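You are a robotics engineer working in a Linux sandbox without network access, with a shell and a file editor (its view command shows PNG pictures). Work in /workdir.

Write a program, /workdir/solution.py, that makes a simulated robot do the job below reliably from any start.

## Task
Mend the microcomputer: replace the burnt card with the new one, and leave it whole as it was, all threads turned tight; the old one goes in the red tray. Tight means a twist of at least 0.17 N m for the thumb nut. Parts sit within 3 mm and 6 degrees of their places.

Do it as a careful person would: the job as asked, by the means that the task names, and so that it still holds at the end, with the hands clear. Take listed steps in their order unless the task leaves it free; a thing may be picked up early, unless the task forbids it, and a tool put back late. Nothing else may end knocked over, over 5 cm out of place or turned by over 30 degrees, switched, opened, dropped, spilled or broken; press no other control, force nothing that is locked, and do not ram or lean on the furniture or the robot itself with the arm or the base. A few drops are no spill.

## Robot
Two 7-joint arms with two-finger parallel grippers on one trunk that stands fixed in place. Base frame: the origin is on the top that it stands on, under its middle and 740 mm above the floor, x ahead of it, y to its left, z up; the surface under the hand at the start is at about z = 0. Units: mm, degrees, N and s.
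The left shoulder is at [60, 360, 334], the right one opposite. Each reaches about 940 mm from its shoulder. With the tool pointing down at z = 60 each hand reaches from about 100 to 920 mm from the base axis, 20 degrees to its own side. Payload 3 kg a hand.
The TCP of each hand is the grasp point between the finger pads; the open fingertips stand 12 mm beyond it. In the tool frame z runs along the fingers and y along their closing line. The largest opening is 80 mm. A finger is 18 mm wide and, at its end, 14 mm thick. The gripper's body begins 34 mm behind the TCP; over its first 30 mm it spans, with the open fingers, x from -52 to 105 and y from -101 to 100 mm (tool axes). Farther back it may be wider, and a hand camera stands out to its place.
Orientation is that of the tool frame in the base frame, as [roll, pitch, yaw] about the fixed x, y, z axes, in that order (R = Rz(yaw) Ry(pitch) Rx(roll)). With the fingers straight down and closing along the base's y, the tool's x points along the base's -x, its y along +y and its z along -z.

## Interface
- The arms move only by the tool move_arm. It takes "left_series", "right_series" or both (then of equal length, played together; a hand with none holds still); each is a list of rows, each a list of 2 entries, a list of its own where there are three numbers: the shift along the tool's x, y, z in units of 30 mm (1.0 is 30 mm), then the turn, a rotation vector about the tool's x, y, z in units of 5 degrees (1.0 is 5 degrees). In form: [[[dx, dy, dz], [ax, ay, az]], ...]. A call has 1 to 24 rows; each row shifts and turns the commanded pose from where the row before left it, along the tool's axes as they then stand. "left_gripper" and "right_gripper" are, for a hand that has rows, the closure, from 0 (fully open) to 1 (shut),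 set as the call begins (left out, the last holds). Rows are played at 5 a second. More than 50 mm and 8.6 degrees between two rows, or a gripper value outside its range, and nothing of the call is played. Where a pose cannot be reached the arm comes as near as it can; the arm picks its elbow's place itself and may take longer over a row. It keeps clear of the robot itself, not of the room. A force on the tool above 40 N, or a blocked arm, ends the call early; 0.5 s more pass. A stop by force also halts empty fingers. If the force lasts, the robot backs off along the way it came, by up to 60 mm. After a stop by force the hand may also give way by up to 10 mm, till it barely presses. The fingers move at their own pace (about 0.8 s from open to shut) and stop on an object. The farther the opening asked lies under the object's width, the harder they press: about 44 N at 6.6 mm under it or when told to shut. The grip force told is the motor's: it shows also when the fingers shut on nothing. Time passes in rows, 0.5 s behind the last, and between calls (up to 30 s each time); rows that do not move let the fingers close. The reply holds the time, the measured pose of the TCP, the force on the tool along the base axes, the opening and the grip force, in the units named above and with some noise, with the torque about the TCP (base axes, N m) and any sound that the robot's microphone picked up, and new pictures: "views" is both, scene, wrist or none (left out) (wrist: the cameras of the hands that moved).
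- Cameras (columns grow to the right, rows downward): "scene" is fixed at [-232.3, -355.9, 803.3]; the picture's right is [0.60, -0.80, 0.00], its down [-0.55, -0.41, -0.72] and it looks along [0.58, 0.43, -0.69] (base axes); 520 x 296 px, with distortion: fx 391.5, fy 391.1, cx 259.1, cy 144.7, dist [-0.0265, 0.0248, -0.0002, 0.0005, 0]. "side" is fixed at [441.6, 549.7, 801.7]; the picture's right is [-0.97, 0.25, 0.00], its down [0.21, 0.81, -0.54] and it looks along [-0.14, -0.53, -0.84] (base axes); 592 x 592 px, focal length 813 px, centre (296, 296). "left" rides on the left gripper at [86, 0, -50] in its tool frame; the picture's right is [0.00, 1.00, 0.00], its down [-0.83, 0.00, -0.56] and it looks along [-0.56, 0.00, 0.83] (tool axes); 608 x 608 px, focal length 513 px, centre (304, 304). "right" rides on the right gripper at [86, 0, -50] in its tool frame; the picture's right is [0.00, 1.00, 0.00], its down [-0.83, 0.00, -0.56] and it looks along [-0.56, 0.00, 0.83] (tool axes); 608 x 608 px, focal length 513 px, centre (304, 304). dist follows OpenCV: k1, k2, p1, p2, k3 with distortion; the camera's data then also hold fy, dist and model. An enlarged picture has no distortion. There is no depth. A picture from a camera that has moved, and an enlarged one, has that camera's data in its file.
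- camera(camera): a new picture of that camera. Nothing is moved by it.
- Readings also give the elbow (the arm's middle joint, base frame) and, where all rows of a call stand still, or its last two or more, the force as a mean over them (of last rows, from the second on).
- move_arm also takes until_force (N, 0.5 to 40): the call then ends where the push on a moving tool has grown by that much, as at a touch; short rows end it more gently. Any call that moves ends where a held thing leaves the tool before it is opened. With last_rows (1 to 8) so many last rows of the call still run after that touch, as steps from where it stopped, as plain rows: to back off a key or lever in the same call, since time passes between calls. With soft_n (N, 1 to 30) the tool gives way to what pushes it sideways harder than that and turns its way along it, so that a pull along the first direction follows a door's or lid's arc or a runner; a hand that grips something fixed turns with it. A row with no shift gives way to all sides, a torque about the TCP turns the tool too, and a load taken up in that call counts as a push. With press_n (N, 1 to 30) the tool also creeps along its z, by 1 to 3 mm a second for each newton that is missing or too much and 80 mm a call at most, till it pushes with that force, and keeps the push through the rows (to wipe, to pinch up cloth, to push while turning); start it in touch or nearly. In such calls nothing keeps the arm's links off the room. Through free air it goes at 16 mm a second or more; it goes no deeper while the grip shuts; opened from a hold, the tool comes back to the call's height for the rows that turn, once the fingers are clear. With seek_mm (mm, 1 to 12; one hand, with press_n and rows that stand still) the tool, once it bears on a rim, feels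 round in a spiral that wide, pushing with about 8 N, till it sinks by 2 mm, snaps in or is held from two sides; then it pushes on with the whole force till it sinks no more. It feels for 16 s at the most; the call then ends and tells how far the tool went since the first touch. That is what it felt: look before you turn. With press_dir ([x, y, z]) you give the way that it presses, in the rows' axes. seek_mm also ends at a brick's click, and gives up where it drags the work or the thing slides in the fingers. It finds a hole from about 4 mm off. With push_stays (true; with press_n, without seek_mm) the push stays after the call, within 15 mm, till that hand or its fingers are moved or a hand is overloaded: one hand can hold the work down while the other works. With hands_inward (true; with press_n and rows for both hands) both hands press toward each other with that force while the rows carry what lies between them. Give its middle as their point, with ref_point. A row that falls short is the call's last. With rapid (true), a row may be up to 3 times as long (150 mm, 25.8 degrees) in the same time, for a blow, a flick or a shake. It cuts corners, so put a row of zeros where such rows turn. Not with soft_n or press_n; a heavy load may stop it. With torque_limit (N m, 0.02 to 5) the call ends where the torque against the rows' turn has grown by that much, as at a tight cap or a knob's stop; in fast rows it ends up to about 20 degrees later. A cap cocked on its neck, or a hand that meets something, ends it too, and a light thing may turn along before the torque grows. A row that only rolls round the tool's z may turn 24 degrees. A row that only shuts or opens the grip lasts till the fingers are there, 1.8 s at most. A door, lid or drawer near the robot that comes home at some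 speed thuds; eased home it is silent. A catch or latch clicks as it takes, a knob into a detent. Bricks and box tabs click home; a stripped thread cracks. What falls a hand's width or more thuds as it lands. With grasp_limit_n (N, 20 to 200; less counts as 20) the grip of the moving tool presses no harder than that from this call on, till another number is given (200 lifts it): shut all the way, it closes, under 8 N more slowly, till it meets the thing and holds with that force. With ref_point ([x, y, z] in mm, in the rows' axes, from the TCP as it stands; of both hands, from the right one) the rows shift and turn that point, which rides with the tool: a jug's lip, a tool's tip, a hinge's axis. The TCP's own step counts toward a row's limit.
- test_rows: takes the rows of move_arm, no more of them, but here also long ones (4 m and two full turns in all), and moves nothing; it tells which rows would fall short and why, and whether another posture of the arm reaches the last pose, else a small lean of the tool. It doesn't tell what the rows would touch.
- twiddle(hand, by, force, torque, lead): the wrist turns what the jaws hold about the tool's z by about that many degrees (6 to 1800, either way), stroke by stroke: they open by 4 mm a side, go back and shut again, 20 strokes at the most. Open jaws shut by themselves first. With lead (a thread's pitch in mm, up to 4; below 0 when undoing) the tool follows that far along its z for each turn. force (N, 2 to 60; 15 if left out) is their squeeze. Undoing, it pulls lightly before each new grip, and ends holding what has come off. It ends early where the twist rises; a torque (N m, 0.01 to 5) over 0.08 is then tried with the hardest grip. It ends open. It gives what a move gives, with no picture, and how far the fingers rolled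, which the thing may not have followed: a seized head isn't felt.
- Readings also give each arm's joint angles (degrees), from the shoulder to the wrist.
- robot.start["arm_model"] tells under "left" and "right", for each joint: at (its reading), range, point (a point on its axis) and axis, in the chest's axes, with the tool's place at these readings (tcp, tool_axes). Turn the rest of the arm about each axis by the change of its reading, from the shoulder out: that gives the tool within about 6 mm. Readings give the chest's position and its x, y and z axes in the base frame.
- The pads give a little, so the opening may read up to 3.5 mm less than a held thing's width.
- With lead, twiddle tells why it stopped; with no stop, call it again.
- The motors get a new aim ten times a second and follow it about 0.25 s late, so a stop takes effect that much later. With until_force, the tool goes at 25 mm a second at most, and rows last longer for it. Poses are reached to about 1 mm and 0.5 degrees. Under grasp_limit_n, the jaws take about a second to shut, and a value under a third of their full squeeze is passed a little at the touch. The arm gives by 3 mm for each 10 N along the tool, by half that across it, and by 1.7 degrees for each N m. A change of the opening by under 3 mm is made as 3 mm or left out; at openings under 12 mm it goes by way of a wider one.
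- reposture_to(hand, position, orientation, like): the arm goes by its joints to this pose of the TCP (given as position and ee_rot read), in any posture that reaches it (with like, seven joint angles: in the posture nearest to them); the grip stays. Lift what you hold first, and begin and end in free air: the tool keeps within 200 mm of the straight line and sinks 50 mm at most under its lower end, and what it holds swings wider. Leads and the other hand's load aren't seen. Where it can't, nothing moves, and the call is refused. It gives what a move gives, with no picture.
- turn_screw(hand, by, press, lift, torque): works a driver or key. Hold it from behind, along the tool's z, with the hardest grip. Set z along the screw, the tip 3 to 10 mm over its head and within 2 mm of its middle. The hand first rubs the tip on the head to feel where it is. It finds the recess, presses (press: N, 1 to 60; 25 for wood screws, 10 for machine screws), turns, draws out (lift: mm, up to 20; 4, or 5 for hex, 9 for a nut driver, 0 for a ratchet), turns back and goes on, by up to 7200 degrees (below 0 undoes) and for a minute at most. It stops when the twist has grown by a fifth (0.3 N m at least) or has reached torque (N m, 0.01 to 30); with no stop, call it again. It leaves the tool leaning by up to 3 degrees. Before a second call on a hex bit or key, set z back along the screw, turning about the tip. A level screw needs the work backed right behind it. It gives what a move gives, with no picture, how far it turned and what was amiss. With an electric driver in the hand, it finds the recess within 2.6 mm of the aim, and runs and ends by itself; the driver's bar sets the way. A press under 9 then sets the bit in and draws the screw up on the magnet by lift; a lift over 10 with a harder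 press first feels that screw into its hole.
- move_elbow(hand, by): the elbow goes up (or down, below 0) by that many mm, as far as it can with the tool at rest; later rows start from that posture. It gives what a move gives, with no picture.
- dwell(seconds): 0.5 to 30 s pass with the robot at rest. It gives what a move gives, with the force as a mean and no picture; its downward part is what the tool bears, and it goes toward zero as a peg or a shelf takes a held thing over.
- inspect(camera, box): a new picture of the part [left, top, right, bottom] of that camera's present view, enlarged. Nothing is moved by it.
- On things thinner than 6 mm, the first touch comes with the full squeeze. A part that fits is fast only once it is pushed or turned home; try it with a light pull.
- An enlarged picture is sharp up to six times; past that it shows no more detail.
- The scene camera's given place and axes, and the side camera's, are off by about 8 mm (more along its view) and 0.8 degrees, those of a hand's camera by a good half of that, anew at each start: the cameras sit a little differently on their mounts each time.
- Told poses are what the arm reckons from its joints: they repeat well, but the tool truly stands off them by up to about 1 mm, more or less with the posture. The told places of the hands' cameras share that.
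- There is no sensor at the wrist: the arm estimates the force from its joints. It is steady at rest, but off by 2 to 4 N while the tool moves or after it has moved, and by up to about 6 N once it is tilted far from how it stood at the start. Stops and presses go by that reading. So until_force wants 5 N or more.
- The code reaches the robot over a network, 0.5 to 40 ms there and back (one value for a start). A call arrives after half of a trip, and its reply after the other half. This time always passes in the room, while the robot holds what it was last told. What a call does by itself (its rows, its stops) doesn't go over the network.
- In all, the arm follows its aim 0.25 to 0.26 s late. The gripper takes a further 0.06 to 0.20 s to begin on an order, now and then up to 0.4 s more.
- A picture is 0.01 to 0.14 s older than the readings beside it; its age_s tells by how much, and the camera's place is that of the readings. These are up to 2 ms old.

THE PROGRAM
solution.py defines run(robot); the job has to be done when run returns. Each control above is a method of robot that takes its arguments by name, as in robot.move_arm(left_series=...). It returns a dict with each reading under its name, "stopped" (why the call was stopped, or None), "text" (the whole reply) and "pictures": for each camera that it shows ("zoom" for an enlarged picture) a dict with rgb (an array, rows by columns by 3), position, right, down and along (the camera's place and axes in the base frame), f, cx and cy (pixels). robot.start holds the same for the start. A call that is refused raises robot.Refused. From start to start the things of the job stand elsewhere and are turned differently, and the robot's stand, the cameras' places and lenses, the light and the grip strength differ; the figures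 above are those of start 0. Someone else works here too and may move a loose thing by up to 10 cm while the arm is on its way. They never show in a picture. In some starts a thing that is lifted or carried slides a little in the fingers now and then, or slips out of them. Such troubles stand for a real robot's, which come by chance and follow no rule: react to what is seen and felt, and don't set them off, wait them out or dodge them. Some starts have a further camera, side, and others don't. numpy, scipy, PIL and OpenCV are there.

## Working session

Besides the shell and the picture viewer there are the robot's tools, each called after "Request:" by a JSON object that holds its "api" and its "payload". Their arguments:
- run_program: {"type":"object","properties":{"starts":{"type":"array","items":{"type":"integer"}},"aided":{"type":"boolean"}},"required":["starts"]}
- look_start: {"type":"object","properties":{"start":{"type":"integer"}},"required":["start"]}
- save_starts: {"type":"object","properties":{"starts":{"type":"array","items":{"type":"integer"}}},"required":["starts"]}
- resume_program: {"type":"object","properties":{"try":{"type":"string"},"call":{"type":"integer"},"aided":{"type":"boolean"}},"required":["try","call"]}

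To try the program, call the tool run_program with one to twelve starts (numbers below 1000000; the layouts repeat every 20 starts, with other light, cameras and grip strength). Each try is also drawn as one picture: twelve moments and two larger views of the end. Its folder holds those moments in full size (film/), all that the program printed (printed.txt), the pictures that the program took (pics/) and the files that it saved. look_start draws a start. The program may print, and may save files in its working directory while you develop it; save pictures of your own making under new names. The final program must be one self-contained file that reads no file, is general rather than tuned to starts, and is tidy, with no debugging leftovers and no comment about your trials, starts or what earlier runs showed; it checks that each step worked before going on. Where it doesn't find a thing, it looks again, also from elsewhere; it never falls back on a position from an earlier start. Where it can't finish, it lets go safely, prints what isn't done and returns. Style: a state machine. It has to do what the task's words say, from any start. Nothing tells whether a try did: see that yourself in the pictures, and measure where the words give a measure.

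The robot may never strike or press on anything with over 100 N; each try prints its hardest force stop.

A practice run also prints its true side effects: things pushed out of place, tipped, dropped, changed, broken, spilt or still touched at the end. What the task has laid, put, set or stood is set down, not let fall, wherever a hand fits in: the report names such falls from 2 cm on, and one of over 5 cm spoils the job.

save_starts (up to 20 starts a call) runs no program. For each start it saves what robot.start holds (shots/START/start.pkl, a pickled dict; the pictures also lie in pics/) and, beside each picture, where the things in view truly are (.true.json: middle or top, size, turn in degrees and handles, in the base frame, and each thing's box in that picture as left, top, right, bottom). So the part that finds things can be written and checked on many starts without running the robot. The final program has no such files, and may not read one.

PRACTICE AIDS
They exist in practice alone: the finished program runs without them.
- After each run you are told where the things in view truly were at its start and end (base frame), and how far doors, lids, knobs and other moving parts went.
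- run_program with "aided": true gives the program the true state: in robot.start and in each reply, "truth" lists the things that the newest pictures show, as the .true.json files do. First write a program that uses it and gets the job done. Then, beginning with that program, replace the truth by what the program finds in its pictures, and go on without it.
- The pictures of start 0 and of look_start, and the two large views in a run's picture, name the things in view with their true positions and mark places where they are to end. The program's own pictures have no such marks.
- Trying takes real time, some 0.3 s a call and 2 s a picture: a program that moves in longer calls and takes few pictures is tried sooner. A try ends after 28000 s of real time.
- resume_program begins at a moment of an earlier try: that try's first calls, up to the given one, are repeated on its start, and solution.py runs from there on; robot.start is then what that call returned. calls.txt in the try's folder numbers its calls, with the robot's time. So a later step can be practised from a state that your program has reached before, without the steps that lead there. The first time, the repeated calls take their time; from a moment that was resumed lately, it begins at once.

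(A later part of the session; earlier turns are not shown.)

```bash
cd /workdir/dev && cat arm.py room.py
```

```text
POINT_DOWN = turn('y', 180)
STILL = [[0, 0, 0], [0, 0, 0]]
FINGERTIP, EYE = 13.3, np.array([86, 0, -50])
HAND_BODY = np.vstack([block((-20, 20), (-101, 101), (-34, -34), 20), block((-52, -52), (-18, 18), (-85, -45), 20),
                       block((66, 110), (-24, 24), (-62, -36), 26), block((-30, 30), (-101, 101), (-100, -100), 40)]
                      + [arc((0, 0, z), radius, count=16).points for radius, z in ((88, -105), (70, -170), (70, -250))])


class Trouble(Exception):
    """A step did not go as it should."""


def hand_pose(x, y, z, yaw=0.0, tilt=0.0):
    """Fingers down; at yaw 0 they close along y. A tilt of 34 makes the camera look straight down."""
    return pose((x, y, z), turn('z', yaw) @ POINT_DOWN @ turn('y', tilt))


def lean_of(hold):
    """The tilt of the hand at which a thing held like this is upright."""
    return np.degrees(np.arctan2(hold[0, 2], -hold[2, 2]))


def finger_cloud(opening):
    finger = block((-9, 9), (opening / 2 + 2, opening / 2 + 14), (-8, FINGERTIP), 12)
    return np.vstack([finger, finger * (1, -1, 1)])


def rubbing(tools, opening, pillars):
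    """For each tool pose, how much the fingers meet or pinch some pillars (x, y, half length, half width, top)."""
    swept = block((-9, 9), (-opening / 2 - 14, opening / 2 + 14), (-20, FINGERTIP - 1), 4)
    x, y, z = np.moveaxis(carry_each(tools, swept), -1, 0)
    gaps = np.min([np.max([np.abs(x - u) - length, np.abs(y - v) - width, z - top], 0) for u, v, length, width, top in pillars], 0)
    return np.sqrt(np.sum(np.maximum(2 - gaps, 0), 1))


class Arm:
    """One arm with its gripper and hand camera. `load` is the thing it holds, `hold` that thing's pose in the tool."""

    def __init__(self, robot, hand):
        self.robot, self.hand = robot, hand
        self.sense = 1 if hand == 'right' else -1
        model = robot.start['arm_model'][hand]
        chest = pose(robot.start['chest position'], np.transpose(robot.start['chest axes']))
        self.pivots, self.axes = carry(chest, model['point']), model['axis'] @ chest[:3, :3].T
        self.home, self.home_angles = chest @ pose(model['tcp'], np.transpose(model['tool_axes'])), model['at']
        self.limits = np.transpose(model['range'])
        self.shoulder = self.pivots[0, :2]
        self.mount = self.load = self.hold = None
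        self.barred, self.twisted = [], False
        self.read(robot.start)

    def read(self, reply):
        self.reply = reply
        self.T = pose(reply[self.hand + '_position'],
                      Rot.from_euler('xyz', reply[self.hand + '_ee_rot'], degrees=True).as_matrix())
        self.width, self.force = reply[self.hand + '_width'], reply[self.hand + '_wrist_force']
        trace(self)  #dev
        if self.load and (self.width < 0.6 * self.load.width or 'left the tool' in (reply['stopped'] or '')):
            thing, self.load = self.load, None
            thing.lose(self.T @ self.hold)
            raise Trouble(f'the {thing.name} slipped out of the fingers')
        return reply['stopped']

    @property
    def z(self):
        return self.T[2, 3]

    @property
    def cloud(self):
        """Points on the hand and its load, in the tool frame."""
        return np.vstack([HAND_BODY, finger_cloud(self.width)] + ([carry(self.hold, self.load.cloud)] if self.load else []))

    def bearing(self, p):
        """Direction and distance of a point from the shoulder's upright axis."""
        d = np.asarray(p)[..., :2] - self.shoulder
        return np.degrees(np.arctan2(d[..., 1], d[..., 0])), np.hypot(d[..., 0], d[..., 1])

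    def roll_range(self, p):
        """The lowest and highest yaw that the wrist allows at a point."""
        middle = self.bearing(p)[0] + 45 * self.sense
        return middle - 140, middle + 140

    def heading(self, T):
        """The yaw of a tool pose, counted so that the wrist never has to pass its stop."""
        middle = np.mean(self.roll_range(T[..., :3, 3]), 0)
        return middle + wrap(np.degrees(np.arctan2(-T[..., 0, 1], T[..., 1, 1])) - middle)

    def strain(self, T):
        """A cost for tool poses near the limits of the arm or near the robot itself; infinite beyond the limits."""
        wrist = T[..., :3, 3] - 207 * T[..., :3, 2]
        radius = self.bearing(wrist)[1]
        outward = np.degrees(np.arcsin(np.sum(T[..., :2, 2] * (wrist[..., :2] - self.shoulder), -1) / radius))
        bend = (radius - 330) / 9 + (wrist[..., 2] - 207) / 7 - outward
        trunk, other = (np.linalg.norm(wrist[..., :2] - place, axis=-1) for place in (0, self.shoulder * (1, -1)))
        roll = np.abs(self.heading(T) - np.mean(self.roll_range(T[..., :3, 3]), 0))
        cost = (10 * (ramp(radius, 325, 280) + ramp(radius, 690, 760) + ramp(roll, 115, 145)) + roll / 60
                + 20 * (ramp(trunk, 160, 110) + ramp(other, 270, 170) + ramp(bend, 10, -25)))
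        return np.where((radius > 280) & (radius < 760) & (roll < 145) & (bend > -28) & (other > 210), cost, np.inf)

    def tool_at(self, angles):
        T = pose()
        turns = Rot.from_rotvec(self.axes * np.subtract(angles, self.home_angles)[:, None], degrees=True)
        for pivot, R in zip(self.pivots, turns.as_matrix()):
            T = T @ pose(pivot - R @ pivot, R)
        return T @ self.home

    def posture(self, T):
        """Joint angles that reach a tool pose with the elbow uppermost, or None."""
        if np.isinf(self.strain(T)):
            return None

        def errors(angles):
            miss = inv(T) @ self.tool_at(angles)
            return np.r_[miss[:3, 3], 3 * Rot.from_matrix(miss[:3, :3]).as_rotvec(degrees=True), 0.03 * angles[2]]

        direction = self.bearing(carry(T, (0, 0, -207)))[0]
        start = np.array([self.sense * direction, 0, 0, 130, 0, 50, self.sense * (direction - self.heading(T))])
        low, high = self.limits.copy()
        low[[2, 4, 5]], high[[2, 4]] = (-25, -75, -28), (25, 75)
        found = least_squares(errors, np.clip(start, low + 1, high - 1), bounds=(low, high), x_scale=30, max_nfev=30)
        return found.x if np.abs(found.fun[:6]).max() < 1 else None

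    def reaches(self, T):
        """True if the arm can come down on a pose, and has not failed to get to one like it before."""
        if sum(np.linalg.norm((T - other)[:2, 3]) < 45 and angle_between(T, other) < 22 for other in self.barred) > 1:
            return False
        return self.posture(T) is not None and self.posture(raised(T, 70)) is not None

    def path(self, ends, step, finer=1):
        """Poses along the straight line between two, or along an arc where the line passes too near the shoulder."""
        places = np.array([T[:3, 3] for T in ends])
        yaws = [self.heading(T) for T in ends]
        leans = [turn('z', -yaw) @ T[:3, :3] for yaw, T in zip(yaws, ends)]
        lean = Rot.from_matrix(leans[0].T @ leans[1]).as_rotvec()
        angle = abs(yaws[1] - yaws[0]) + np.degrees(np.linalg.norm(lean))
        count = finer * int(np.ceil(max(np.linalg.norm(places[1] - places[0]) / step, angle / 8.4, 1)))
        points = np.linspace(*places, count + 1)
        directions, radii = self.bearing(places)
        if self.bearing(points)[1].min() < min(320, *radii) - 2:
            directions, radii = np.radians(np.linspace(*directions, count + 1)), np.linspace(*radii, count + 1)
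            points[:, :2] = self.shoulder + radii[:, None] * np.c_[np.cos(directions), np.sin(directions)]
        return np.array([pose(point, turn('z', np.interp(s, (0, 1), yaws)) @ leans[0] @ Rot.from_rotvec(s * lean).as_matrix())
                         for point, s in zip(points, np.linspace(0, 1, count + 1))])

    def play(self, rows, opening=None, **options):
        """Plays rows. Returns why they were stopped, or None."""
        if opening is not None:
            options[self.hand + '_gripper'] = float(1 - opening / 80)
        for start in range(0, len(rows), 24):
            stopped = self.read(self.robot.move_arm(**{self.hand + '_series': rows[start:start + 24]}, **options))
            if stopped or 'out of reach' in self.reply['text']:
                return stopped
        return None

    def rows(self, path, step):
        """The rows that lead from the present pose through all of a path but its first pose."""
        poses, rows = [self.T], []
        for T in path[1:]:
            count = int(np.ceil(max(distance(T, poses[-1]) / (1.3 * step), angle_between(T, poses[-1]) / 8.55))) or 1
            turned = Rot.from_matrix(poses[-1][:3, :3].T @ T[:3, :3]).as_rotvec() / count
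            for point in np.linspace(poses[-1][:3, 3], T[:3, 3], count + 1)[1:]:
                rows.append([(carry(inv(poses[-1]), point) / 30).tolist(), (np.degrees(turned) / 5).tolist()])
                poses.append(pose(point, poses[-1][:3, :3] @ Rot.from_rotvec(turned).as_matrix()))
        return rows

    def follow(self, path, step, **options):
        """Moves along a path. True if something stopped the hand; where the arm falls short, it goes back."""
        if self.play(self.rows(path, step), **options):
            return True
        if distance(self.T, path[-1]) > 8 or angle_between(self.T, path[-1]) > 5:
            self.barred += [path[-1]] * (2 if distance(self.T, path[-1]) < 40 else 1)
            self.twisted = True
            reached = np.argmin([distance(self.T, T) + angle_between(self.T, T) for T in path])
            self.play(self.rows(path[reached::-1], step), until_force=9)
            raise Trouble(f'the {self.hand} hand did not get where it was sent')
        return False

    def go_along(self, path, step, **options):
        if self.follow(path, step, **options):
            raise Trouble(f'something was in the way of the {self.hand} hand')

    def go(self, goal, step=35.0, **options):
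        """Moves through free air."""
        self.go_along(self.path((self.T, goal), step), step, **options)

    def descend(self, goal):
        """Moves toward a pose near things, ready to stop."""
        self.go(goal, 5, until_force=9)

    def settle(self, goal):
        """Comes down on a pose in short moves, each of which corrects what the one before missed."""
        for height in (5, 2, 0):
            self.go(raised(goal, height), 5)

    def feel(self, goal, force=6.0, step=2.0):
        """Moves slowly toward a pose. True if something stopped the hand on the way."""
        return self.follow(self.path((self.T, goal), step), step, until_force=force)

    def ease_on(self, goal, force, step, within):
        """Lowers a load with a hole, feeling round if it bears on the stud. True if it ends this near to the pose."""
        self.feel(goal, force, step)
        if self.z > goal[2, 3] + within:
            self.play([STILL] * 2, press_n=6, seek_mm=3)
        return self.z <= goal[2, 3] + within

    def rise(self, z, step=35.0):
        if self.z < z - 1:
            self.go(raised(self.T, z - self.z), step)

    def raise_elbow(self):
        """Brings the elbow uppermost again if it has sagged to one side."""
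        toward_wrist = self.bearing(carry(self.T, (0, 0, -207)))[0]
        toward_elbow, radius = self.bearing(self.reply[self.hand + '_elbow'])
        if radius * abs(np.sin(np.radians(toward_elbow - toward_wrist))) > 90:
            self.read(self.robot.move_elbow(hand=self.hand, by=300))

    def swing(self, goal):
        """Moves by the joints, high over everything, into the posture with the elbow uppermost."""
        angles = self.posture(goal)
        if angles is None:
            raise Trouble(f'a place is out of the {self.hand} arm\'s reach')
        self.read(self.robot.reposture_to(
            hand=self.hand, position=goal[:3, 3].tolist(), like=angles.tolist(),
            orientation=Rot.from_matrix(goal[:3, :3]).as_euler('xyz', degrees=True).tolist()))
        self.twisted = False

    def round_shoulder(self, direction, radius):
        x, y = self.shoulder + radius * turn('z', direction * self.sense)[:2, 0]
        return hand_pose(x, y, 400, direction * self.sense)

    def stand_by(self):
        """Swings the raised arm out to its own side, out of the other's way."""
        self.swing(self.round_shoulder(0, 380))
        self.swing(self.round_shoulder(-85, 590))

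    def roll_to(self, yaw, **options):
        """Turns about the fingers' axis. Returns why it was stopped, or None."""
        degrees = self.heading(self.T) - yaw
        count = int(np.ceil(abs(degrees) / 23.9)) or 1
        return self.play([[[0, 0, 0], [0, 0, degrees / count / 5]]] * count, **options)

    def open(self, opening):
        self.load = None
        self.play([STILL], opening)

    def shut(self, thing):
        """Grips a thing. True if the fingers stopped at about its width."""
        self.play([STILL], 0, grasp_limit_n=thing.squeeze)
        return 0.6 * thing.width < self.width < thing.width + 4

    def look(self, at_load=False):
        """A new picture, in which the fingers count as screens; so does the load, unless it is what is looked at."""
        screens = [(FINGER, self.T @ pose(R=turn('z', side)) @ pose((0, self.width / 2, 0))) for side in (0, 180)]
        if self.load and not at_load:
            screens += [(solid, self.T @ self.hold) for solid in self.load.solids]
        return View(self.robot.camera(camera=self.hand)['pictures'][self.hand], self.mount, screens)


class Room:
    """Heights of what stands on the bench, on a grid; what was not seen to be bare top counts as tall."""
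    CELL, CORNER, SHAPE = 4.0, np.array([-60.0, -620.0]), (190, 350)
    UNKNOWN, WALL = 130.0, 400.0

    def __init__(self, views, shoulders, work):
        self.xy = self.CORNER + self.CELL * np.stack(np.indices(self.SHAPE), -1)
        pixels = [view.project(np.dstack([self.xy, np.zeros(self.SHAPE)])) for view in views]
        seen = np.array([view.sees(uv) for view, uv in zip(views, pixels)])
        warm, green = np.moveaxis([view.sample(view.hues, uv) for view, uv in zip(views, pixels)], -1, 0)
        plain = seen & (np.abs(green - np.median(green[seen])) < 0.3)
        mat, wood = np.percentile(warm[plain], (6, 80))
        bare = plain & ((np.abs(warm - mat) < 0.16) | (np.abs(warm - wood - 0.14) < 0.33))
        blocked = cv2.morphologyEx((~bare.any(0)).astype(np.uint8), cv2.MORPH_OPEN, np.ones((3, 3)))
        self.fixed = np.where(seen.any(0), self.UNKNOWN * blocked, self.WALL)
        self.add_leaflet(blocked * seen.any(0), 1 - blocked, work)
        robot = [((0, 0), 66, 110), ((-20, 0), 50, self.WALL)] + [(shoulder, 104, self.WALL) for shoulder in shoulders]
        for centre, radius, height in robot:
            self.fixed[np.linalg.norm(self.xy - centre, axis=-1) < radius] = height
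        self.things, self.grown = {}, {}

    def add_leaflet(self, blocked, bare, work):
        """Finds the leaflet, a tall board that leans back behind the work, as a wedge."""
        behind = (self.xy[..., 0] > work[0] + 80) & (np.abs(self.xy[..., 1] - work[1]) < 260)
        steps = self.CELL * np.arange(-70, 71)
        grid = np.stack(np.meshgrid(steps, steps, indexing='ij'), -1)
        evidence = cv2.copyMakeBorder(np.float32(blocked) - bare, 70, 70, 70, 70, cv2.BORDER_CONSTANT)
        best, foot = 0.6, None
        for yaw in range(-40, 41, 2):
            depth, along = np.moveaxis(grid @ turn('z', yaw)[:2, :2], -1, 0)
            board = (depth >= 0) & (depth < 60) & (np.abs(along) < 210)
            around = (depth > -30) & (depth < 60) & (np.abs(along) < 240)
            score = cv2.matchTemplate(evidence, np.float32(2 * board) - around, cv2.TM_CCORR) / around.sum() * behind
            cell = np.unravel_index(score.argmax(), score.shape)
            if score[cell] > best:
                best, foot = score[cell], upright(*self.xy[cell], 0, yaw)
        note('leaflet', round(best, 2), show(foot))  #dev
        if foot is not None:
            depth, along = np.moveaxis((self.xy - foot[:2, 3]) @ foot[:2, :2], -1, 0)
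            wedge = (depth > -12) & (np.abs(along) < 215)
            self.fixed[wedge] = np.where(depth > 200, self.WALL, np.clip(2 * depth + 15, 0, 270))[wedge]

    def cells(self, points):
        cells = np.round((points[..., :2] - self.CORNER) / self.CELL).astype(int)
        return tuple(np.moveaxis(np.clip(cells, 0, np.subtract(self.SHAPE, 1)), -1, 0))

    def spread(self, heights, margin):
        size = 2 * round(margin / self.CELL) + 1
        return cv2.dilate(heights, cv2.getStructuringElement(cv2.MORPH_ELLIPSE, (size, size)))

    def place(self, name, points):
        """Notes where a known thing stands now. The first time, it takes the place of its blot in the map."""
        heights = np.zeros(self.SHAPE)
        np.maximum.at(heights, self.cells(points), np.maximum(points[:, 2], 2))
        if name not in self.things:
            outline = cv2.convexHull(np.int32(np.column_stack(self.cells(points)[::-1])))
            blot = self.spread(cv2.fillConvexPoly(np.zeros(self.SHAPE, np.uint8), outline, 1), 24)
            self.fixed[(blot > 0) & (self.fixed == self.UNKNOWN)] = 0
        self.things[name], self.grown = heights, {}

    def remove(self, name):
        self.things[name], self.grown = np.zeros(self.SHAPE), {}

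    def gap(self, points, margin=10):
        """How far each set of points (..., n, 3) stays above what stands within `margin` of it."""
        if margin not in self.grown:
            self.grown[margin] = self.spread(np.max([self.fixed, *self.things.values()], 0), margin)
        return np.min(points[..., 2] - self.grown[margin][self.cells(points)], -1)

    def height(self, points, margin):
        """The height of the tallest thing within `margin` of each set of points, seen from above."""
        return -self.gap(points * (1, 1, 0), margin)

    def crowding(self, tools, opening):
        """A cost for each tool pose: 0 where the hand is well clear of everything, 50 or more where it may touch."""
        body, fingers = carry_each(tools, HAND_BODY), carry_each(tools, finger_cloud(opening))
        return sum(cost * (self.gap(body, margin) < 4) + cost / 2 * (self.gap(fingers, margin) < 0.5)
                   for margin, cost in ((4, 100), (12, 10), (20, 3)))

    def safe_heights(self, tools, cloud):
        """For each tool pose, the height at which a cloud (tool frame) is well clear of what is below it."""
        points = carry_each(tools, cloud) - tools[:, None, 2:3, 3] * UP
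        return np.minimum(np.maximum(15 - self.gap(points), 30 - points[..., 2].min(1)), 350)

    def ways_out(self, footprint):
        """Ways to draw a footprint along the bench, each a series of shifts and turns, with costs for what it bumps into."""
        about, shares = pose(footprint.mean(0)), np.linspace(0, 1, 13)[:, None] ** (1, 1, 1, 1, 1, 2)
        moves = np.array([(*shift, 0, 0, yaw) for far in (25, 45, 70, 100, 140)
                          for shift in arc((0, 0, 0), far, count=24).points for yaw in (0, -20, 20, -45, 45, -80, 80)])
        ways = about @ nudge((moves[:, None] * shares).reshape(-1, 6)) @ inv(about)
        bumps = (self.height(carry_each(ways, footprint)[:, :, None], 8) > 1).mean(1).reshape(len(moves), -1)
        costs = 800 * (bumps - np.minimum.accumulate(bumps, 1)).max(1) + 100 * bumps.mean(1) + 300 * bumps[:, -1]
        return ways.reshape(len(moves), -1, 4, 4), costs + np.linalg.norm(moves * (1, 1, 1, 1, 1, 2), axis=1) / 15

    def free_spot(self, uses, footprint, opening):
        """The best shift and turn along the bench for a thing's footprint and the (arm, tool pose) pairs that go with it."""
        places = np.dstack([self.xy, np.zeros(self.SHAPE)])[::4, ::4].reshape(-1, 1, 3)
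        frames = nudge([(*place, 0, 0, yaw) for place in places[self.height(places, 30) < 1, 0] for yaw in range(0, 360, 15)])
        arm, tools = uses[0][0], frames @ uses[0][1]
        costs = (np.linalg.norm((tools - arm.T)[:, :2, 3], axis=1) + 0.6 * np.abs(arm.heading(tools) - arm.heading(arm.T))
                 + 8 * sum(user.strain(frames @ T) for user, T in uses) + 100 * (self.height(frames[:, None, :3, 3], 120) > 200))
        order = np.argsort(costs)[:np.isfinite(costs).sum()]
        for some in np.array_split(order, len(order) // 4000 + 1):
            under = carry_each(frames[some], footprint)
            crowding = sum(self.crowding(frames[some] @ T, opening) for _, T in uses)
            crowding = crowding + sum(cost * (self.height(under, margin) > 1) for margin, cost in ((16, 100), (28, 8), (44, 4)))
            best = np.argsort(costs[some] + 12 * crowding)
            for frame in frames[some][best[crowding[best] < 30][:40]]:
                if all(user.reaches(frame @ T) for user, T in uses):
                    return frame
        return None
```

```bash
cd /workdir/dev && cat things.py
```

```text
def blobs(view, colour, size):
    """The middles of the picture's best patches of a colour and about this size (mm)."""
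    span, image = view.span(size), view.colours[colour] * view.clear
    level = cv2.GaussianBlur(cv2.blur(image, (span, span)) - cv2.blur(image, (3 * span, 3 * span)), (0, 0), span / 8)
    found = []
    while len(found) < 40 and level.max() > 0.12:
        row, column = np.unravel_index(level.argmax(), level.shape)
        found.append((column, row))
        cv2.circle(level, (int(column), int(row)), span, 0, -1)
    return np.array(found, float).reshape(-1, 2)


class Patch:
    """Points of a thing that have a colour. Given a normal, they show only from that side."""

    def __init__(self, colour, points, normal=None, grazing=0.15):
        self.colour, self.points, self.normal, self.grazing = colour, np.array(points, float), normal, grazing

    def shown(self, view, poses):
        """Where the points are at each pose, and how well they face the camera."""
        spots = carry_each(poses, self.points)
        if self.normal is None:
            return spots, 1.0
        sight = view.eye - spots[:, 0]
        facing = np.sum(sight * (poses[:, :3, :3] @ self.normal), 1) / np.linalg.norm(sight, axis=1)
        return spots, ramp(facing, self.grazing, self.grazing + 0.25)[:, None]


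class Halo(Patch):
    """A ring about a point of a thing that always faces the camera."""

    def __init__(self, colour, middle, radius):
        super().__init__(colour, [middle])
        self.ring = arc((0, 0, 0), radius, count=20).points

    def shown(self, view, poses):
        return carry_each(poses, self.points) + self.ring @ view.T[:3, :3].T, 1.0


def painted(views, poses, paint):
    """How well the pictures' colours agree with a list of patches at each of several poses, from 0 to 1."""
    total, weight = 0.3 * np.log(0.3), 0.3
    for view in views:
        for patch in paint:
            spots, facing = patch.shown(view, poses)
            uv = view.project(spots)
            seen = view.sees(uv) * facing
            agreement = np.sum(view.sample(view.colours[patch.colour], uv) * seen, 1) / (seen.sum(1) + 1e-6)
            total, weight = total + seen.mean(1) * np.log(agreement + 0.02), weight + seen.mean(1)
    return np.exp(total / weight)


def orientations(leans, yaws, rolls=(0,)):
    return np.array([turn('z', yaw) @ turn('x', lean) @ turn('y', roll) for lean in leans for yaw in yaws for roll in rolls])


class Thing:
    """A part of the job. `T` is its pose, or None while it is lost; `last` is the pose it was last known in.

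    For finding it, a kind of thing gives its `paint` and `solids`, the `centre` and `size` of its first patch,
    the `heights` at which that may be, and the `turns` it may lie in. For holding it, it gives the `handle` point
    and how far beyond the TCP that should be (`depth`); the fingers close along its x axis. It comes free within
    `lift` mm and `pull` N, lies on the bench at the tilts `rests`, and is fitted with the hand's tilt within `leans`.
    It can be drawn along the bench by pressing on one of its `pads`.
    """
    slack, axes, halo, level, leans, contrast = (3, 3, 2, 3, 3, 3), [1, 2], [], 3, (-15, 20), 1.0

    def __init__(self, name):
        self.name, self.T, self.last, self.twin = name, None, None, None

    def lose(self, last=None):
        self.T, self.last = None, self.last if last is None else last

    @property
    def middle(self):
        return carry(self.last, self.centre)

    @property
    def bottom(self):
        return carry(self.last, self.cloud)[:, 2].min()

    def guesses(self, views, near=None, heights=None):
        """Rough poses with their scores, best first: a few at each patch of its colour."""
        colour, found = self.paint[0].colour, []
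        seeds = blobs(views[0], colour, self.size)
        if near is not None:
            seeds = seeds[np.linalg.norm(views[0].on_plane(seeds, near[2]) - near, axis=1) < 75][:4]
        core = [Patch(colour, self.centre + self.size * block(*[(-0.3, 0.3)] * 3, 0.3))] + self.halo
        turns = np.array([pose(-R @ self.centre, R) for R in self.turns])
        for uv in seeds[:8]:
            middles = np.array([pose(views[0].on_plane(uv, z) + shift) for z in heights or self.heights
                                for shift in self.size * block((-0.2, 0.2), (-0.2, 0.2), (0, 0), 0.1)])
            middles = middles[np.argsort(-painted(views, middles @ pose(-self.centre), core))[:30]]
            likely = turns[np.argsort(-self.likeness(views, middles[0] @ turns))[:200]]
            poses = (middles[:, None] @ likely).reshape(-1, 4, 4)
            scores = self.likeness(views, poses)
            for _ in range(1 if near is None else 3):
                best = poses[scores.argmax()]
                found.append(self.polish(views, best))
                scores[np.sum(poses[:, :3, self.axes] * best[:3, self.axes], 1).min(1) > 0.9] = 0
        return sorted(found, key=first, reverse=True)

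    def candidates(self, views, near=None):
        """Rough poses from two pictures, best first."""
        guesses = [guess for pair in (views, views[::-1]) if pair for guess in self.guesses(pair, near)]
        return sorted(((score, T) for score, T in guesses if score > 0.35 and not self.is_twin(T)), key=first, reverse=True)

    def identify(self, views, near):
        """How sure it is, from about 1 on, that the thing lies near a point, and its pose there."""
        def judged(score, T, reaches):
            merit, T = self.refit(views, T, reaches)
            return (merit + score / 2 + 0.04 * self.kept_turn(T)) * (not self.is_twin(T)), T, score

        fits = sorted((judged(*guess, (18, 10, 6, 3, 2)) for guess in self.candidates(views, near)[:10]), key=first)
        jolts = nudge(np.random.default_rng(0).normal(size=(8, 6)) * self.slack * (0.4, 0.4, 0.4, 1.5, 1.5, 1.5))
        fits += [judged(score, T @ jolt, (8, 5, 3, 2)) for _, T, score in fits[-4:] for jolt in jolts]
        return max(fits, key=first, default=(0, None))[:2]

    def likeness(self, views, poses):
        """How well the colours agree with each pose; a pose below the bench counts for little."""
        return painted(views, poses, self.paint) * ramp((poses[:, 2, :3] @ self.cloud.T).min(1) + poses[:, 2, 3], -16, -5)

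    def polish(self, views, T):
        """The score and the pose near T that the colours bear out best."""
        trials = np.random.default_rng(0).normal(size=(150, 6)) * self.slack * (1, 1, 1, 3, 3, 3)
        about = pose(self.centre)
        for scale in (1.0, 0.7, 0.5, 0.3):
            scores = self.likeness(views, T @ about @ nudge(scale * trials) @ inv(about))
            T = T @ about @ nudge(scale * trials[np.argsort(-scores)[:8]].mean(0)) @ inv(about)
        return self.likeness(views, T[None])[0], T

    def model_at(self, T):
        return Model(self.solids)

    def refit(self, views, T, reaches=(12, 6, 3, 2)):
        """A better pose near T, and how well edges and colours bear it out, from 0 to 1."""
        T, share = fit(views, self.model_at(T), T, self.slack, reaches)
        len(views) > 1 or note('    refit', self.name, show(T), 'share %.2f' % share, self.paint and painted(views, T[None], self.paint).round(2))  #dev
        return share / self.contrast * min(1, painted(views, T[None], self.paint)[0] / 0.6 if self.paint else 1), T

    def measure(self, view):
        return self.refit([view], self.T)

    def is_twin(self, T):
        """True if a pose is that of the other thing of its kind."""
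        if self.twin is None or self.twin.last is None:
            return False
        return np.linalg.norm(carry(T - self.twin.last, [self.handle, self.cloud.mean(0)]), axis=1).min() < 0.6 * self.width

    def kept_turn(self, T):
        """1 if a pose is turned like the last one, down to -1 for the opposite."""
        return np.sum(T[:3, self.axes] * self.last[:3, self.axes], 0).min()

    def fit_in_hand(self, view, tool, hold):
        """Seeks it round its supposed place between the fingers. Returns the share of edges found and the hold."""
        about = pose(carry(hold, self.handle))
        slides = np.insert(block((-9, 9), (-6, 15), (-48, 48), 3), [1, 2, 3], 0, axis=1)
        slides = slides[np.argsort(np.linalg.norm(slides * (1, 1, 1, 1, 0.5, 1), axis=1))]
        starts = tool @ about @ nudge(slides) @ inv(about) @ hold
        best = (0.0, starts[0])
        for T in self.likely_starts(view, starts):
            T, share = fit([view], self.model_in_hand, T, (1, 3, 3, 5, 1.5, 1.5), (12, 6, 3, 2))
            note('    in hand', show(inv(tool) @ T), 'share %.2f' % share)  #dev
            best = max(best, (share, T), key=first)
            if best[0] > self.sure:
                break
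        return best[0], inv(tool) @ best[1]

    def likely_starts(self, view, starts):
        """Most often it has kept its place or sunk straight down."""
        return [*(raised(starts[0], -depth) for depth in range(0, 24, 3)), *starts[1:24]]

    def laid_flat(self, T):
        return T

    def grip(self, T, R):
        """The tool pose with the orientation R that takes it at the pose T."""
        return self.off_floor(T, pose(carry(T, self.handle), R) @ pose((0, 0, -self.depth)))

    def off_floor(self, T, tool):
        """Raises a tool pose till the fingertips are clear of what the thing lies on."""
        floor = max(carry(T, self.cloud)[:, 2].min(), 0)
        return raised(tool, max(0, floor + 1.2 - carry(tool, finger_cloud(self.opening))[:, 2].min()))

    def squared(self, hold):
        """A hold as the closed fingers make it: centred, and with its x axis on their line."""
        if abs(hold[1, 2]) > 0.6:
            return hold
        x, z = np.array([0, np.copysign(1, hold[1, 0]), 0]), hold[:3, 2] * (1, 0, 1)
        z = z / np.linalg.norm(z)
        return pose(carry(hold, self.handle) * (1, 0, 1), np.column_stack([x, np.cross(z, x), z])) @ pose(-self.handle)


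class Tray(Thing):
    FLOOR = 4.0
    rim = np.vstack([block((x, x), (-57, 57), (26, 26)) for x in (-57, 57)]
                    + [block((-57, 57), (y, y), (26, 26)) for y in (-57, 57)])
    cloud = np.vstack([rim, block((-50, 50), (-50, 50), (0, 0), 25)])
    solids = [box((-57.5, 57.5), (-57.5, 57.5), (0, 26), 2)]
    paint = [Patch('red', block((-53, 53), (-53, 53), (24, 24), 13)), Patch('not red', rim * (1.13, 1.13, 1))]
    centre, size, heights, turns = np.array([0, 0, 24]), 90, [24], orientations([0], range(-45, 45, 5))
    slack, contrast = (4, 4, 0, 0, 0, 3), 0.65


class Card(Thing):
    """Its frame lies in the middle of the tab's top, with the chips toward -y. It is held by the tab's ends."""
    cloud = np.vstack([block((-35, 35), (0, 0), (-70, -12)), block((-18, 18), (-4.5, 4.5), (-16, 0), 18)])
    solids = [box((-18, 18), (-4.5, 4.5), (-16, 0), 1), box((-35, 35), (-0.8, 0.8), (-62, -12)),
              box((-17.5, 27.5), (-0.8, 0.8), (-70, -61))]
    chips = np.array([(x, 0, z) for x in (-21, -7, 7, 21) for z in (-30, -35, -49)], float)
    board = np.vstack([block((x, x), (0, 0), (-57, -15), 7) for x in (-32, 32)] + [chips])
    paint = [Patch('yellow', block((-16, 16), (-2.5, 2.5), (-14, -2), 5)), Patch('board', board),
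             Patch('not green', chips - (0, 3, 0), (0, -1, 0)), Patch('green', chips, (0, 1, 0))]
    centre, size, heights = np.array([0, 0, -8]), 14, range(4, 150, 3)
    turns = np.vstack([orientations((0, 15, -15, 88, -88), range(0, 360, 10)),
                       orientations((0, 15, -15), range(0, 360, 15), (-70, -45, -30, -15, 15, 30, 45, 70)),
                       orientations((30, -30, 50, -50, 70, -70), range(0, 360, 20), range(-90, 91, 30))])
    handle, depth, width, opening, squeeze, lift, pull = np.array([0, 0, -8]), 10.4, 35.5, 50, 60, 45, 9
    rests, model_in_hand, sure = (90, -90), Model(solids), 0.84
    pads = np.array([(0, 0, -8), (0, 0, -35), (-18, 0, -35), (18, 0, -35), (0, 0, -52)])

    def model_at(self, T):
        """Standing, it is in its stand or in the cage, and only its top shows."""
        return self.top if tilt_of(T) < 25 else Model(self.solids)

    def top(self, eye):
        edges = Model(self.solids)(eye)
        return edges.where(edges.points[:, 2] > -27)

    def kept_turn(self, T):
        """A card that fell and still stands will hardly have turned its back."""
        kept = super().kept_turn(T)
        return 5 * kept if kept < 0 and max(tilt_of(T), tilt_of(self.last)) < 30 else kept

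    def fit_in_hand(self, view, tool, hold):
        """In the hand, it shows plainly which side has the chips."""
        holds = np.array([hold, hold @ pose(R=turn('z', 180))])
        supposed, turned = painted([view], tool @ holds, self.paint)
        return super().fit_in_hand(view, tool, holds[int(turned > max(1.8 * supposed, 0.6))])

    def laid_flat(self, T):
        """The pose it would have if it fell over where it leans."""
        down = np.copysign(1, T[2, 1]) * UP
        x = np.cross(down, T[:3, 2])
        x /= np.linalg.norm(x) + 1e-9
        middle = carry(T, (0, 0, -35)) * (1, 1, 0) + 4 * UP
        return pose(middle, np.column_stack([x, down, np.cross(x, down)])) @ pose((0, 0, 35))

    def likely_starts(self, view, starts):
        return [starts[0], *starts[np.argsort(-painted([view], starts, self.paint))[:8]], *starts[1:12]]

    def grips(self, T):
        """The fingers may lean any way about the tab's length or stand to one side, and end just short of the board."""
        found = []
        for side, yaw, lean in product((0, 3.5, -3.5, 7, -7), (90, -90), range(-120, 121, 5)):
            tool = self.grip(T @ pose((0, side, 0)), (T @ hand_pose(0, 0, 0, yaw, lean))[:3, :3])
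            finger = carry(inv(T) @ tool, block((-9, 9), (0, 0), (-8, FINGERTIP), 1))
            level = finger[np.abs(finger[:, 1]) < 2, 2]
            if len(level) > 20 and tilt_of(tool) > 123 and side * T[2, 1] > -2:
                found.append(self.off_floor(T, pose(T[:3, 2] * (-10.9 - level.min())) @ tool))
        return found


class BurntCard(Card):
    paint = [Patch('yellow', block((-16, -8), (-2.5, 2.5), (-14, -2), 4)), Patch('board', Card.board),
             Patch('not green', Card.chips - (0, 3, 0), (0, -1, 0))]
    centre, size, leans = np.array([-12, 0, -8]), 11, (-180, 180)


class Nut(Thing):
    """Its frame lies in the middle of its top. `side` tells its stud; `height` is how far above its seat it is on it."""
    LENGTH = 17.0
    cloud = np.vstack([arc((0, 0, z), radius, count=16).points for radius, z in ((12, 0), (12, -10), (6.5, -LENGTH))])
    solids = [round_body(((11.7, 0), (12.6, -0.9), (12.6, -9.4), (11.7, -10.3))), round_body(((6.5, -9.5), (6.5, -LENGTH)))]
    hole = arc((0, 0, 0), 3.5, count=20, hole=True)
    halo = [Halo('not dark', (0, 0, -5), 19)]
    paint = [Patch('dark', np.vstack([arc((0, 0, z), 10.5, count=12).points for z in (-1.5, -8.5)])), *halo,
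             Patch('dark', arc((0, 0, 0), 5, count=6).points, (0, 0, 1)),
             Patch('yellow', arc((0, 0, -15.5), 4, count=8).points, (0, 0, -1), -0.3)]
    centre, size, heights = np.array([0, 0, -5]), 18, range(5, 141, 3)
    turns = np.vstack([orientations((0, 180), [0]), orientations((25, 49, 70, 90, 120, 150), range(0, 360, 15))])
    slack, axes, level = (3, 3, 2, 4, 4, 0), [2], 12
    handle, depth, width, opening, squeeze, lift, pull = centre, 6.0, 23.5, 36, 30, 10, 6
    rests, model_in_hand, sure, pads = (0,), Model(solids, [hole]), 0.88, centre[None]

    def __init__(self, name, side):
        super().__init__(name)
        self.side, self.height = side, 0.0

    def lose(self, last=None):
        super().lose(last)
        self.height = None

    def likeness(self, views, poses):
        """Its colours tell little of its tilt; in doubt, it is upright."""
        return super().likeness(views, poses) * (0.95 + 0.05 * ramp(poses[:, 2, 2], 0.9, 1))

    def model_at(self, T):
        return Model(self.solids if tilt_of(T) > 25 else self.solids[:1], [self.hole])

    def grips(self, T):
        """Any way round; for a nut that lies, also squarely across its axis."""
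        yaws, tilts = list(range(0, 360, 15)), [0, -25, 25, 40, 50]
        if 10 < tilt_of(T) < 170:
            yaws += [np.degrees(np.arctan2(T[1, 2], T[0, 2])) + half for half in (0, 180)]
            tilts += [min(tilt_of(T), 50)]
        return [self.grip(T, hand_pose(0, 0, 0, yaw, tilt)[:3, :3]) for yaw in yaws for tilt in tilts]


class Lid(Thing):
    """Its frame lies in the middle of its top face, y through the holes. It is held across its handle."""
    cloud = np.vstack([block((-45, 45), (-82, 82), (-2, -2)), block((-7, 7), (-20, 20), (23, 23))])
    solids = [box((-45, 45), (-82, 82), (-2, 0))]
    paint, centre, heights = None, np.zeros(3), (2, 12, LID_TOP, LID_TOP + 9)
    handle, depth, width, opening, squeeze, lift, pull = np.array([0, 0, 10]), 5.0, 13.5, 34, 40, 16, 9
    rests, model_in_hand, sure = (0,), staticmethod(lid_model), 0.93
    pads = np.array([(0, 0, 20), (-28, 0, 0), (28, 0, 0), (0, -48, 0), (0, 48, 0)])

    def guesses(self, views, near=None, heights=None):
        """Of the two turns that look alike, the one nearer to its last turn counts."""
        middle, half = (views[0].on_plane(views[0].centre, 50), 200) if near is None else (near, 70)
        yaws = np.arange(-90, 90, 3) + (0 if self.last is None else yaw_of(self.last))
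        return spot_lid(views[0], middle, half, self.heights if heights is None else heights, yaws)

    def measure(self, view):
        """The vent slots repeat, so the whole pattern is sought too."""
        starts = [self.T] + [T for _, T in self.guesses([view], self.T[:3, 3], [self.T[2, 3]])]
        return max((self.refit([view], T) for T in starts), key=first)

    def model_at(self, T):
        return lid_model

    def grips(self, T):
        return [self.grip(T, (T @ hand_pose(0, 0, 0, yaw))[:3, :3]) for yaw in (90, -90)]


class Cage(Lid):
    """It has the frame of its closed lid. While it is open, it is seen by the tops of the cards in it."""
    SLOTS, TAB_TOP = (42, 14, -14, -42), -4.4
    cloud = np.vstack([block((-54, 54), (-82, 82), (-LID_TOP, -LID_TOP)), block((-54, 54), (-82, 82), (-75, -75)),
                       block((-44, 44), (-78, 78), (-3, -3)), [(0, STUD_Y, 12), (0, -STUD_Y, 12)]])
    tabs = [Patch('red', block((-16, 16), (40, 44), (-18, -6), 5)), Patch('blue', block((-16, 16), (-16, -12), (-18, -6), 5))]
    centre, size, closed, filled = np.array([0, 42, -12]), 14, True, SLOTS

    @property
    def slack(self):
        return (3, 3, 1, 0.4, 0.4, 2) if self.closed else (3, 3, 0, 0, 0, 2)

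    @property
    def turns(self):
        return orientations([0], yaw_of(self.last) + np.arange(-60, 61, 4))

    @property
    def paint(self):
        return None if self.closed else self.tabs

    @property
    def pillars(self):
        """Its floor, end walls, studs, rails, guides and cards."""
        found = [(0, 0, 54, 82, -85)]
        for s in (-1, 1):
            found += [(0, s * STUD_Y, 43, 7, -3), (0, s * STUD_Y, 3, 3, 12), (s * 40, 0, 2, 65, -35)]
            found += [(s * 36.5, y, 3.5, 5, -25) for y in self.SLOTS]
        return found + [(0, y, *size) for y in self.filled for size in ((18, 4.5, self.TAB_TOP), (35, 1, self.TAB_TOP - 12))]

    def slot(self, y):
        """The pose of a card that is home in a slot."""
        return self.T @ pose((0, y, self.TAB_TOP))

    def model_at(self, T):
        return lid_model if self.closed else self.card_tops

    def refit(self, *arguments):
        merit, T = super().refit(*arguments)
        return merit, upright(*T[:2, 3], LID_TOP, yaw_of(T))

    def card_tops(self, eye):
        tops = [Solid(solid.corners + (0, y, self.TAB_TOP)) for y in self.filled for solid in Card.solids[:2]]
        edges = Model(tops, screens=[box((-43, 43), (y - 7, y + 7), (-80, -3)) for y in (-STUD_Y, STUD_Y)])(eye)
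        return edges.where(edges.points[:, 2] > -24)

    def guesses(self, views, near=None, heights=None):
        if self.closed:
            return Lid.guesses(self, views, near, [LID_TOP])
        return Thing.guesses(self, views, near, [LID_TOP + self.centre[2]])
```

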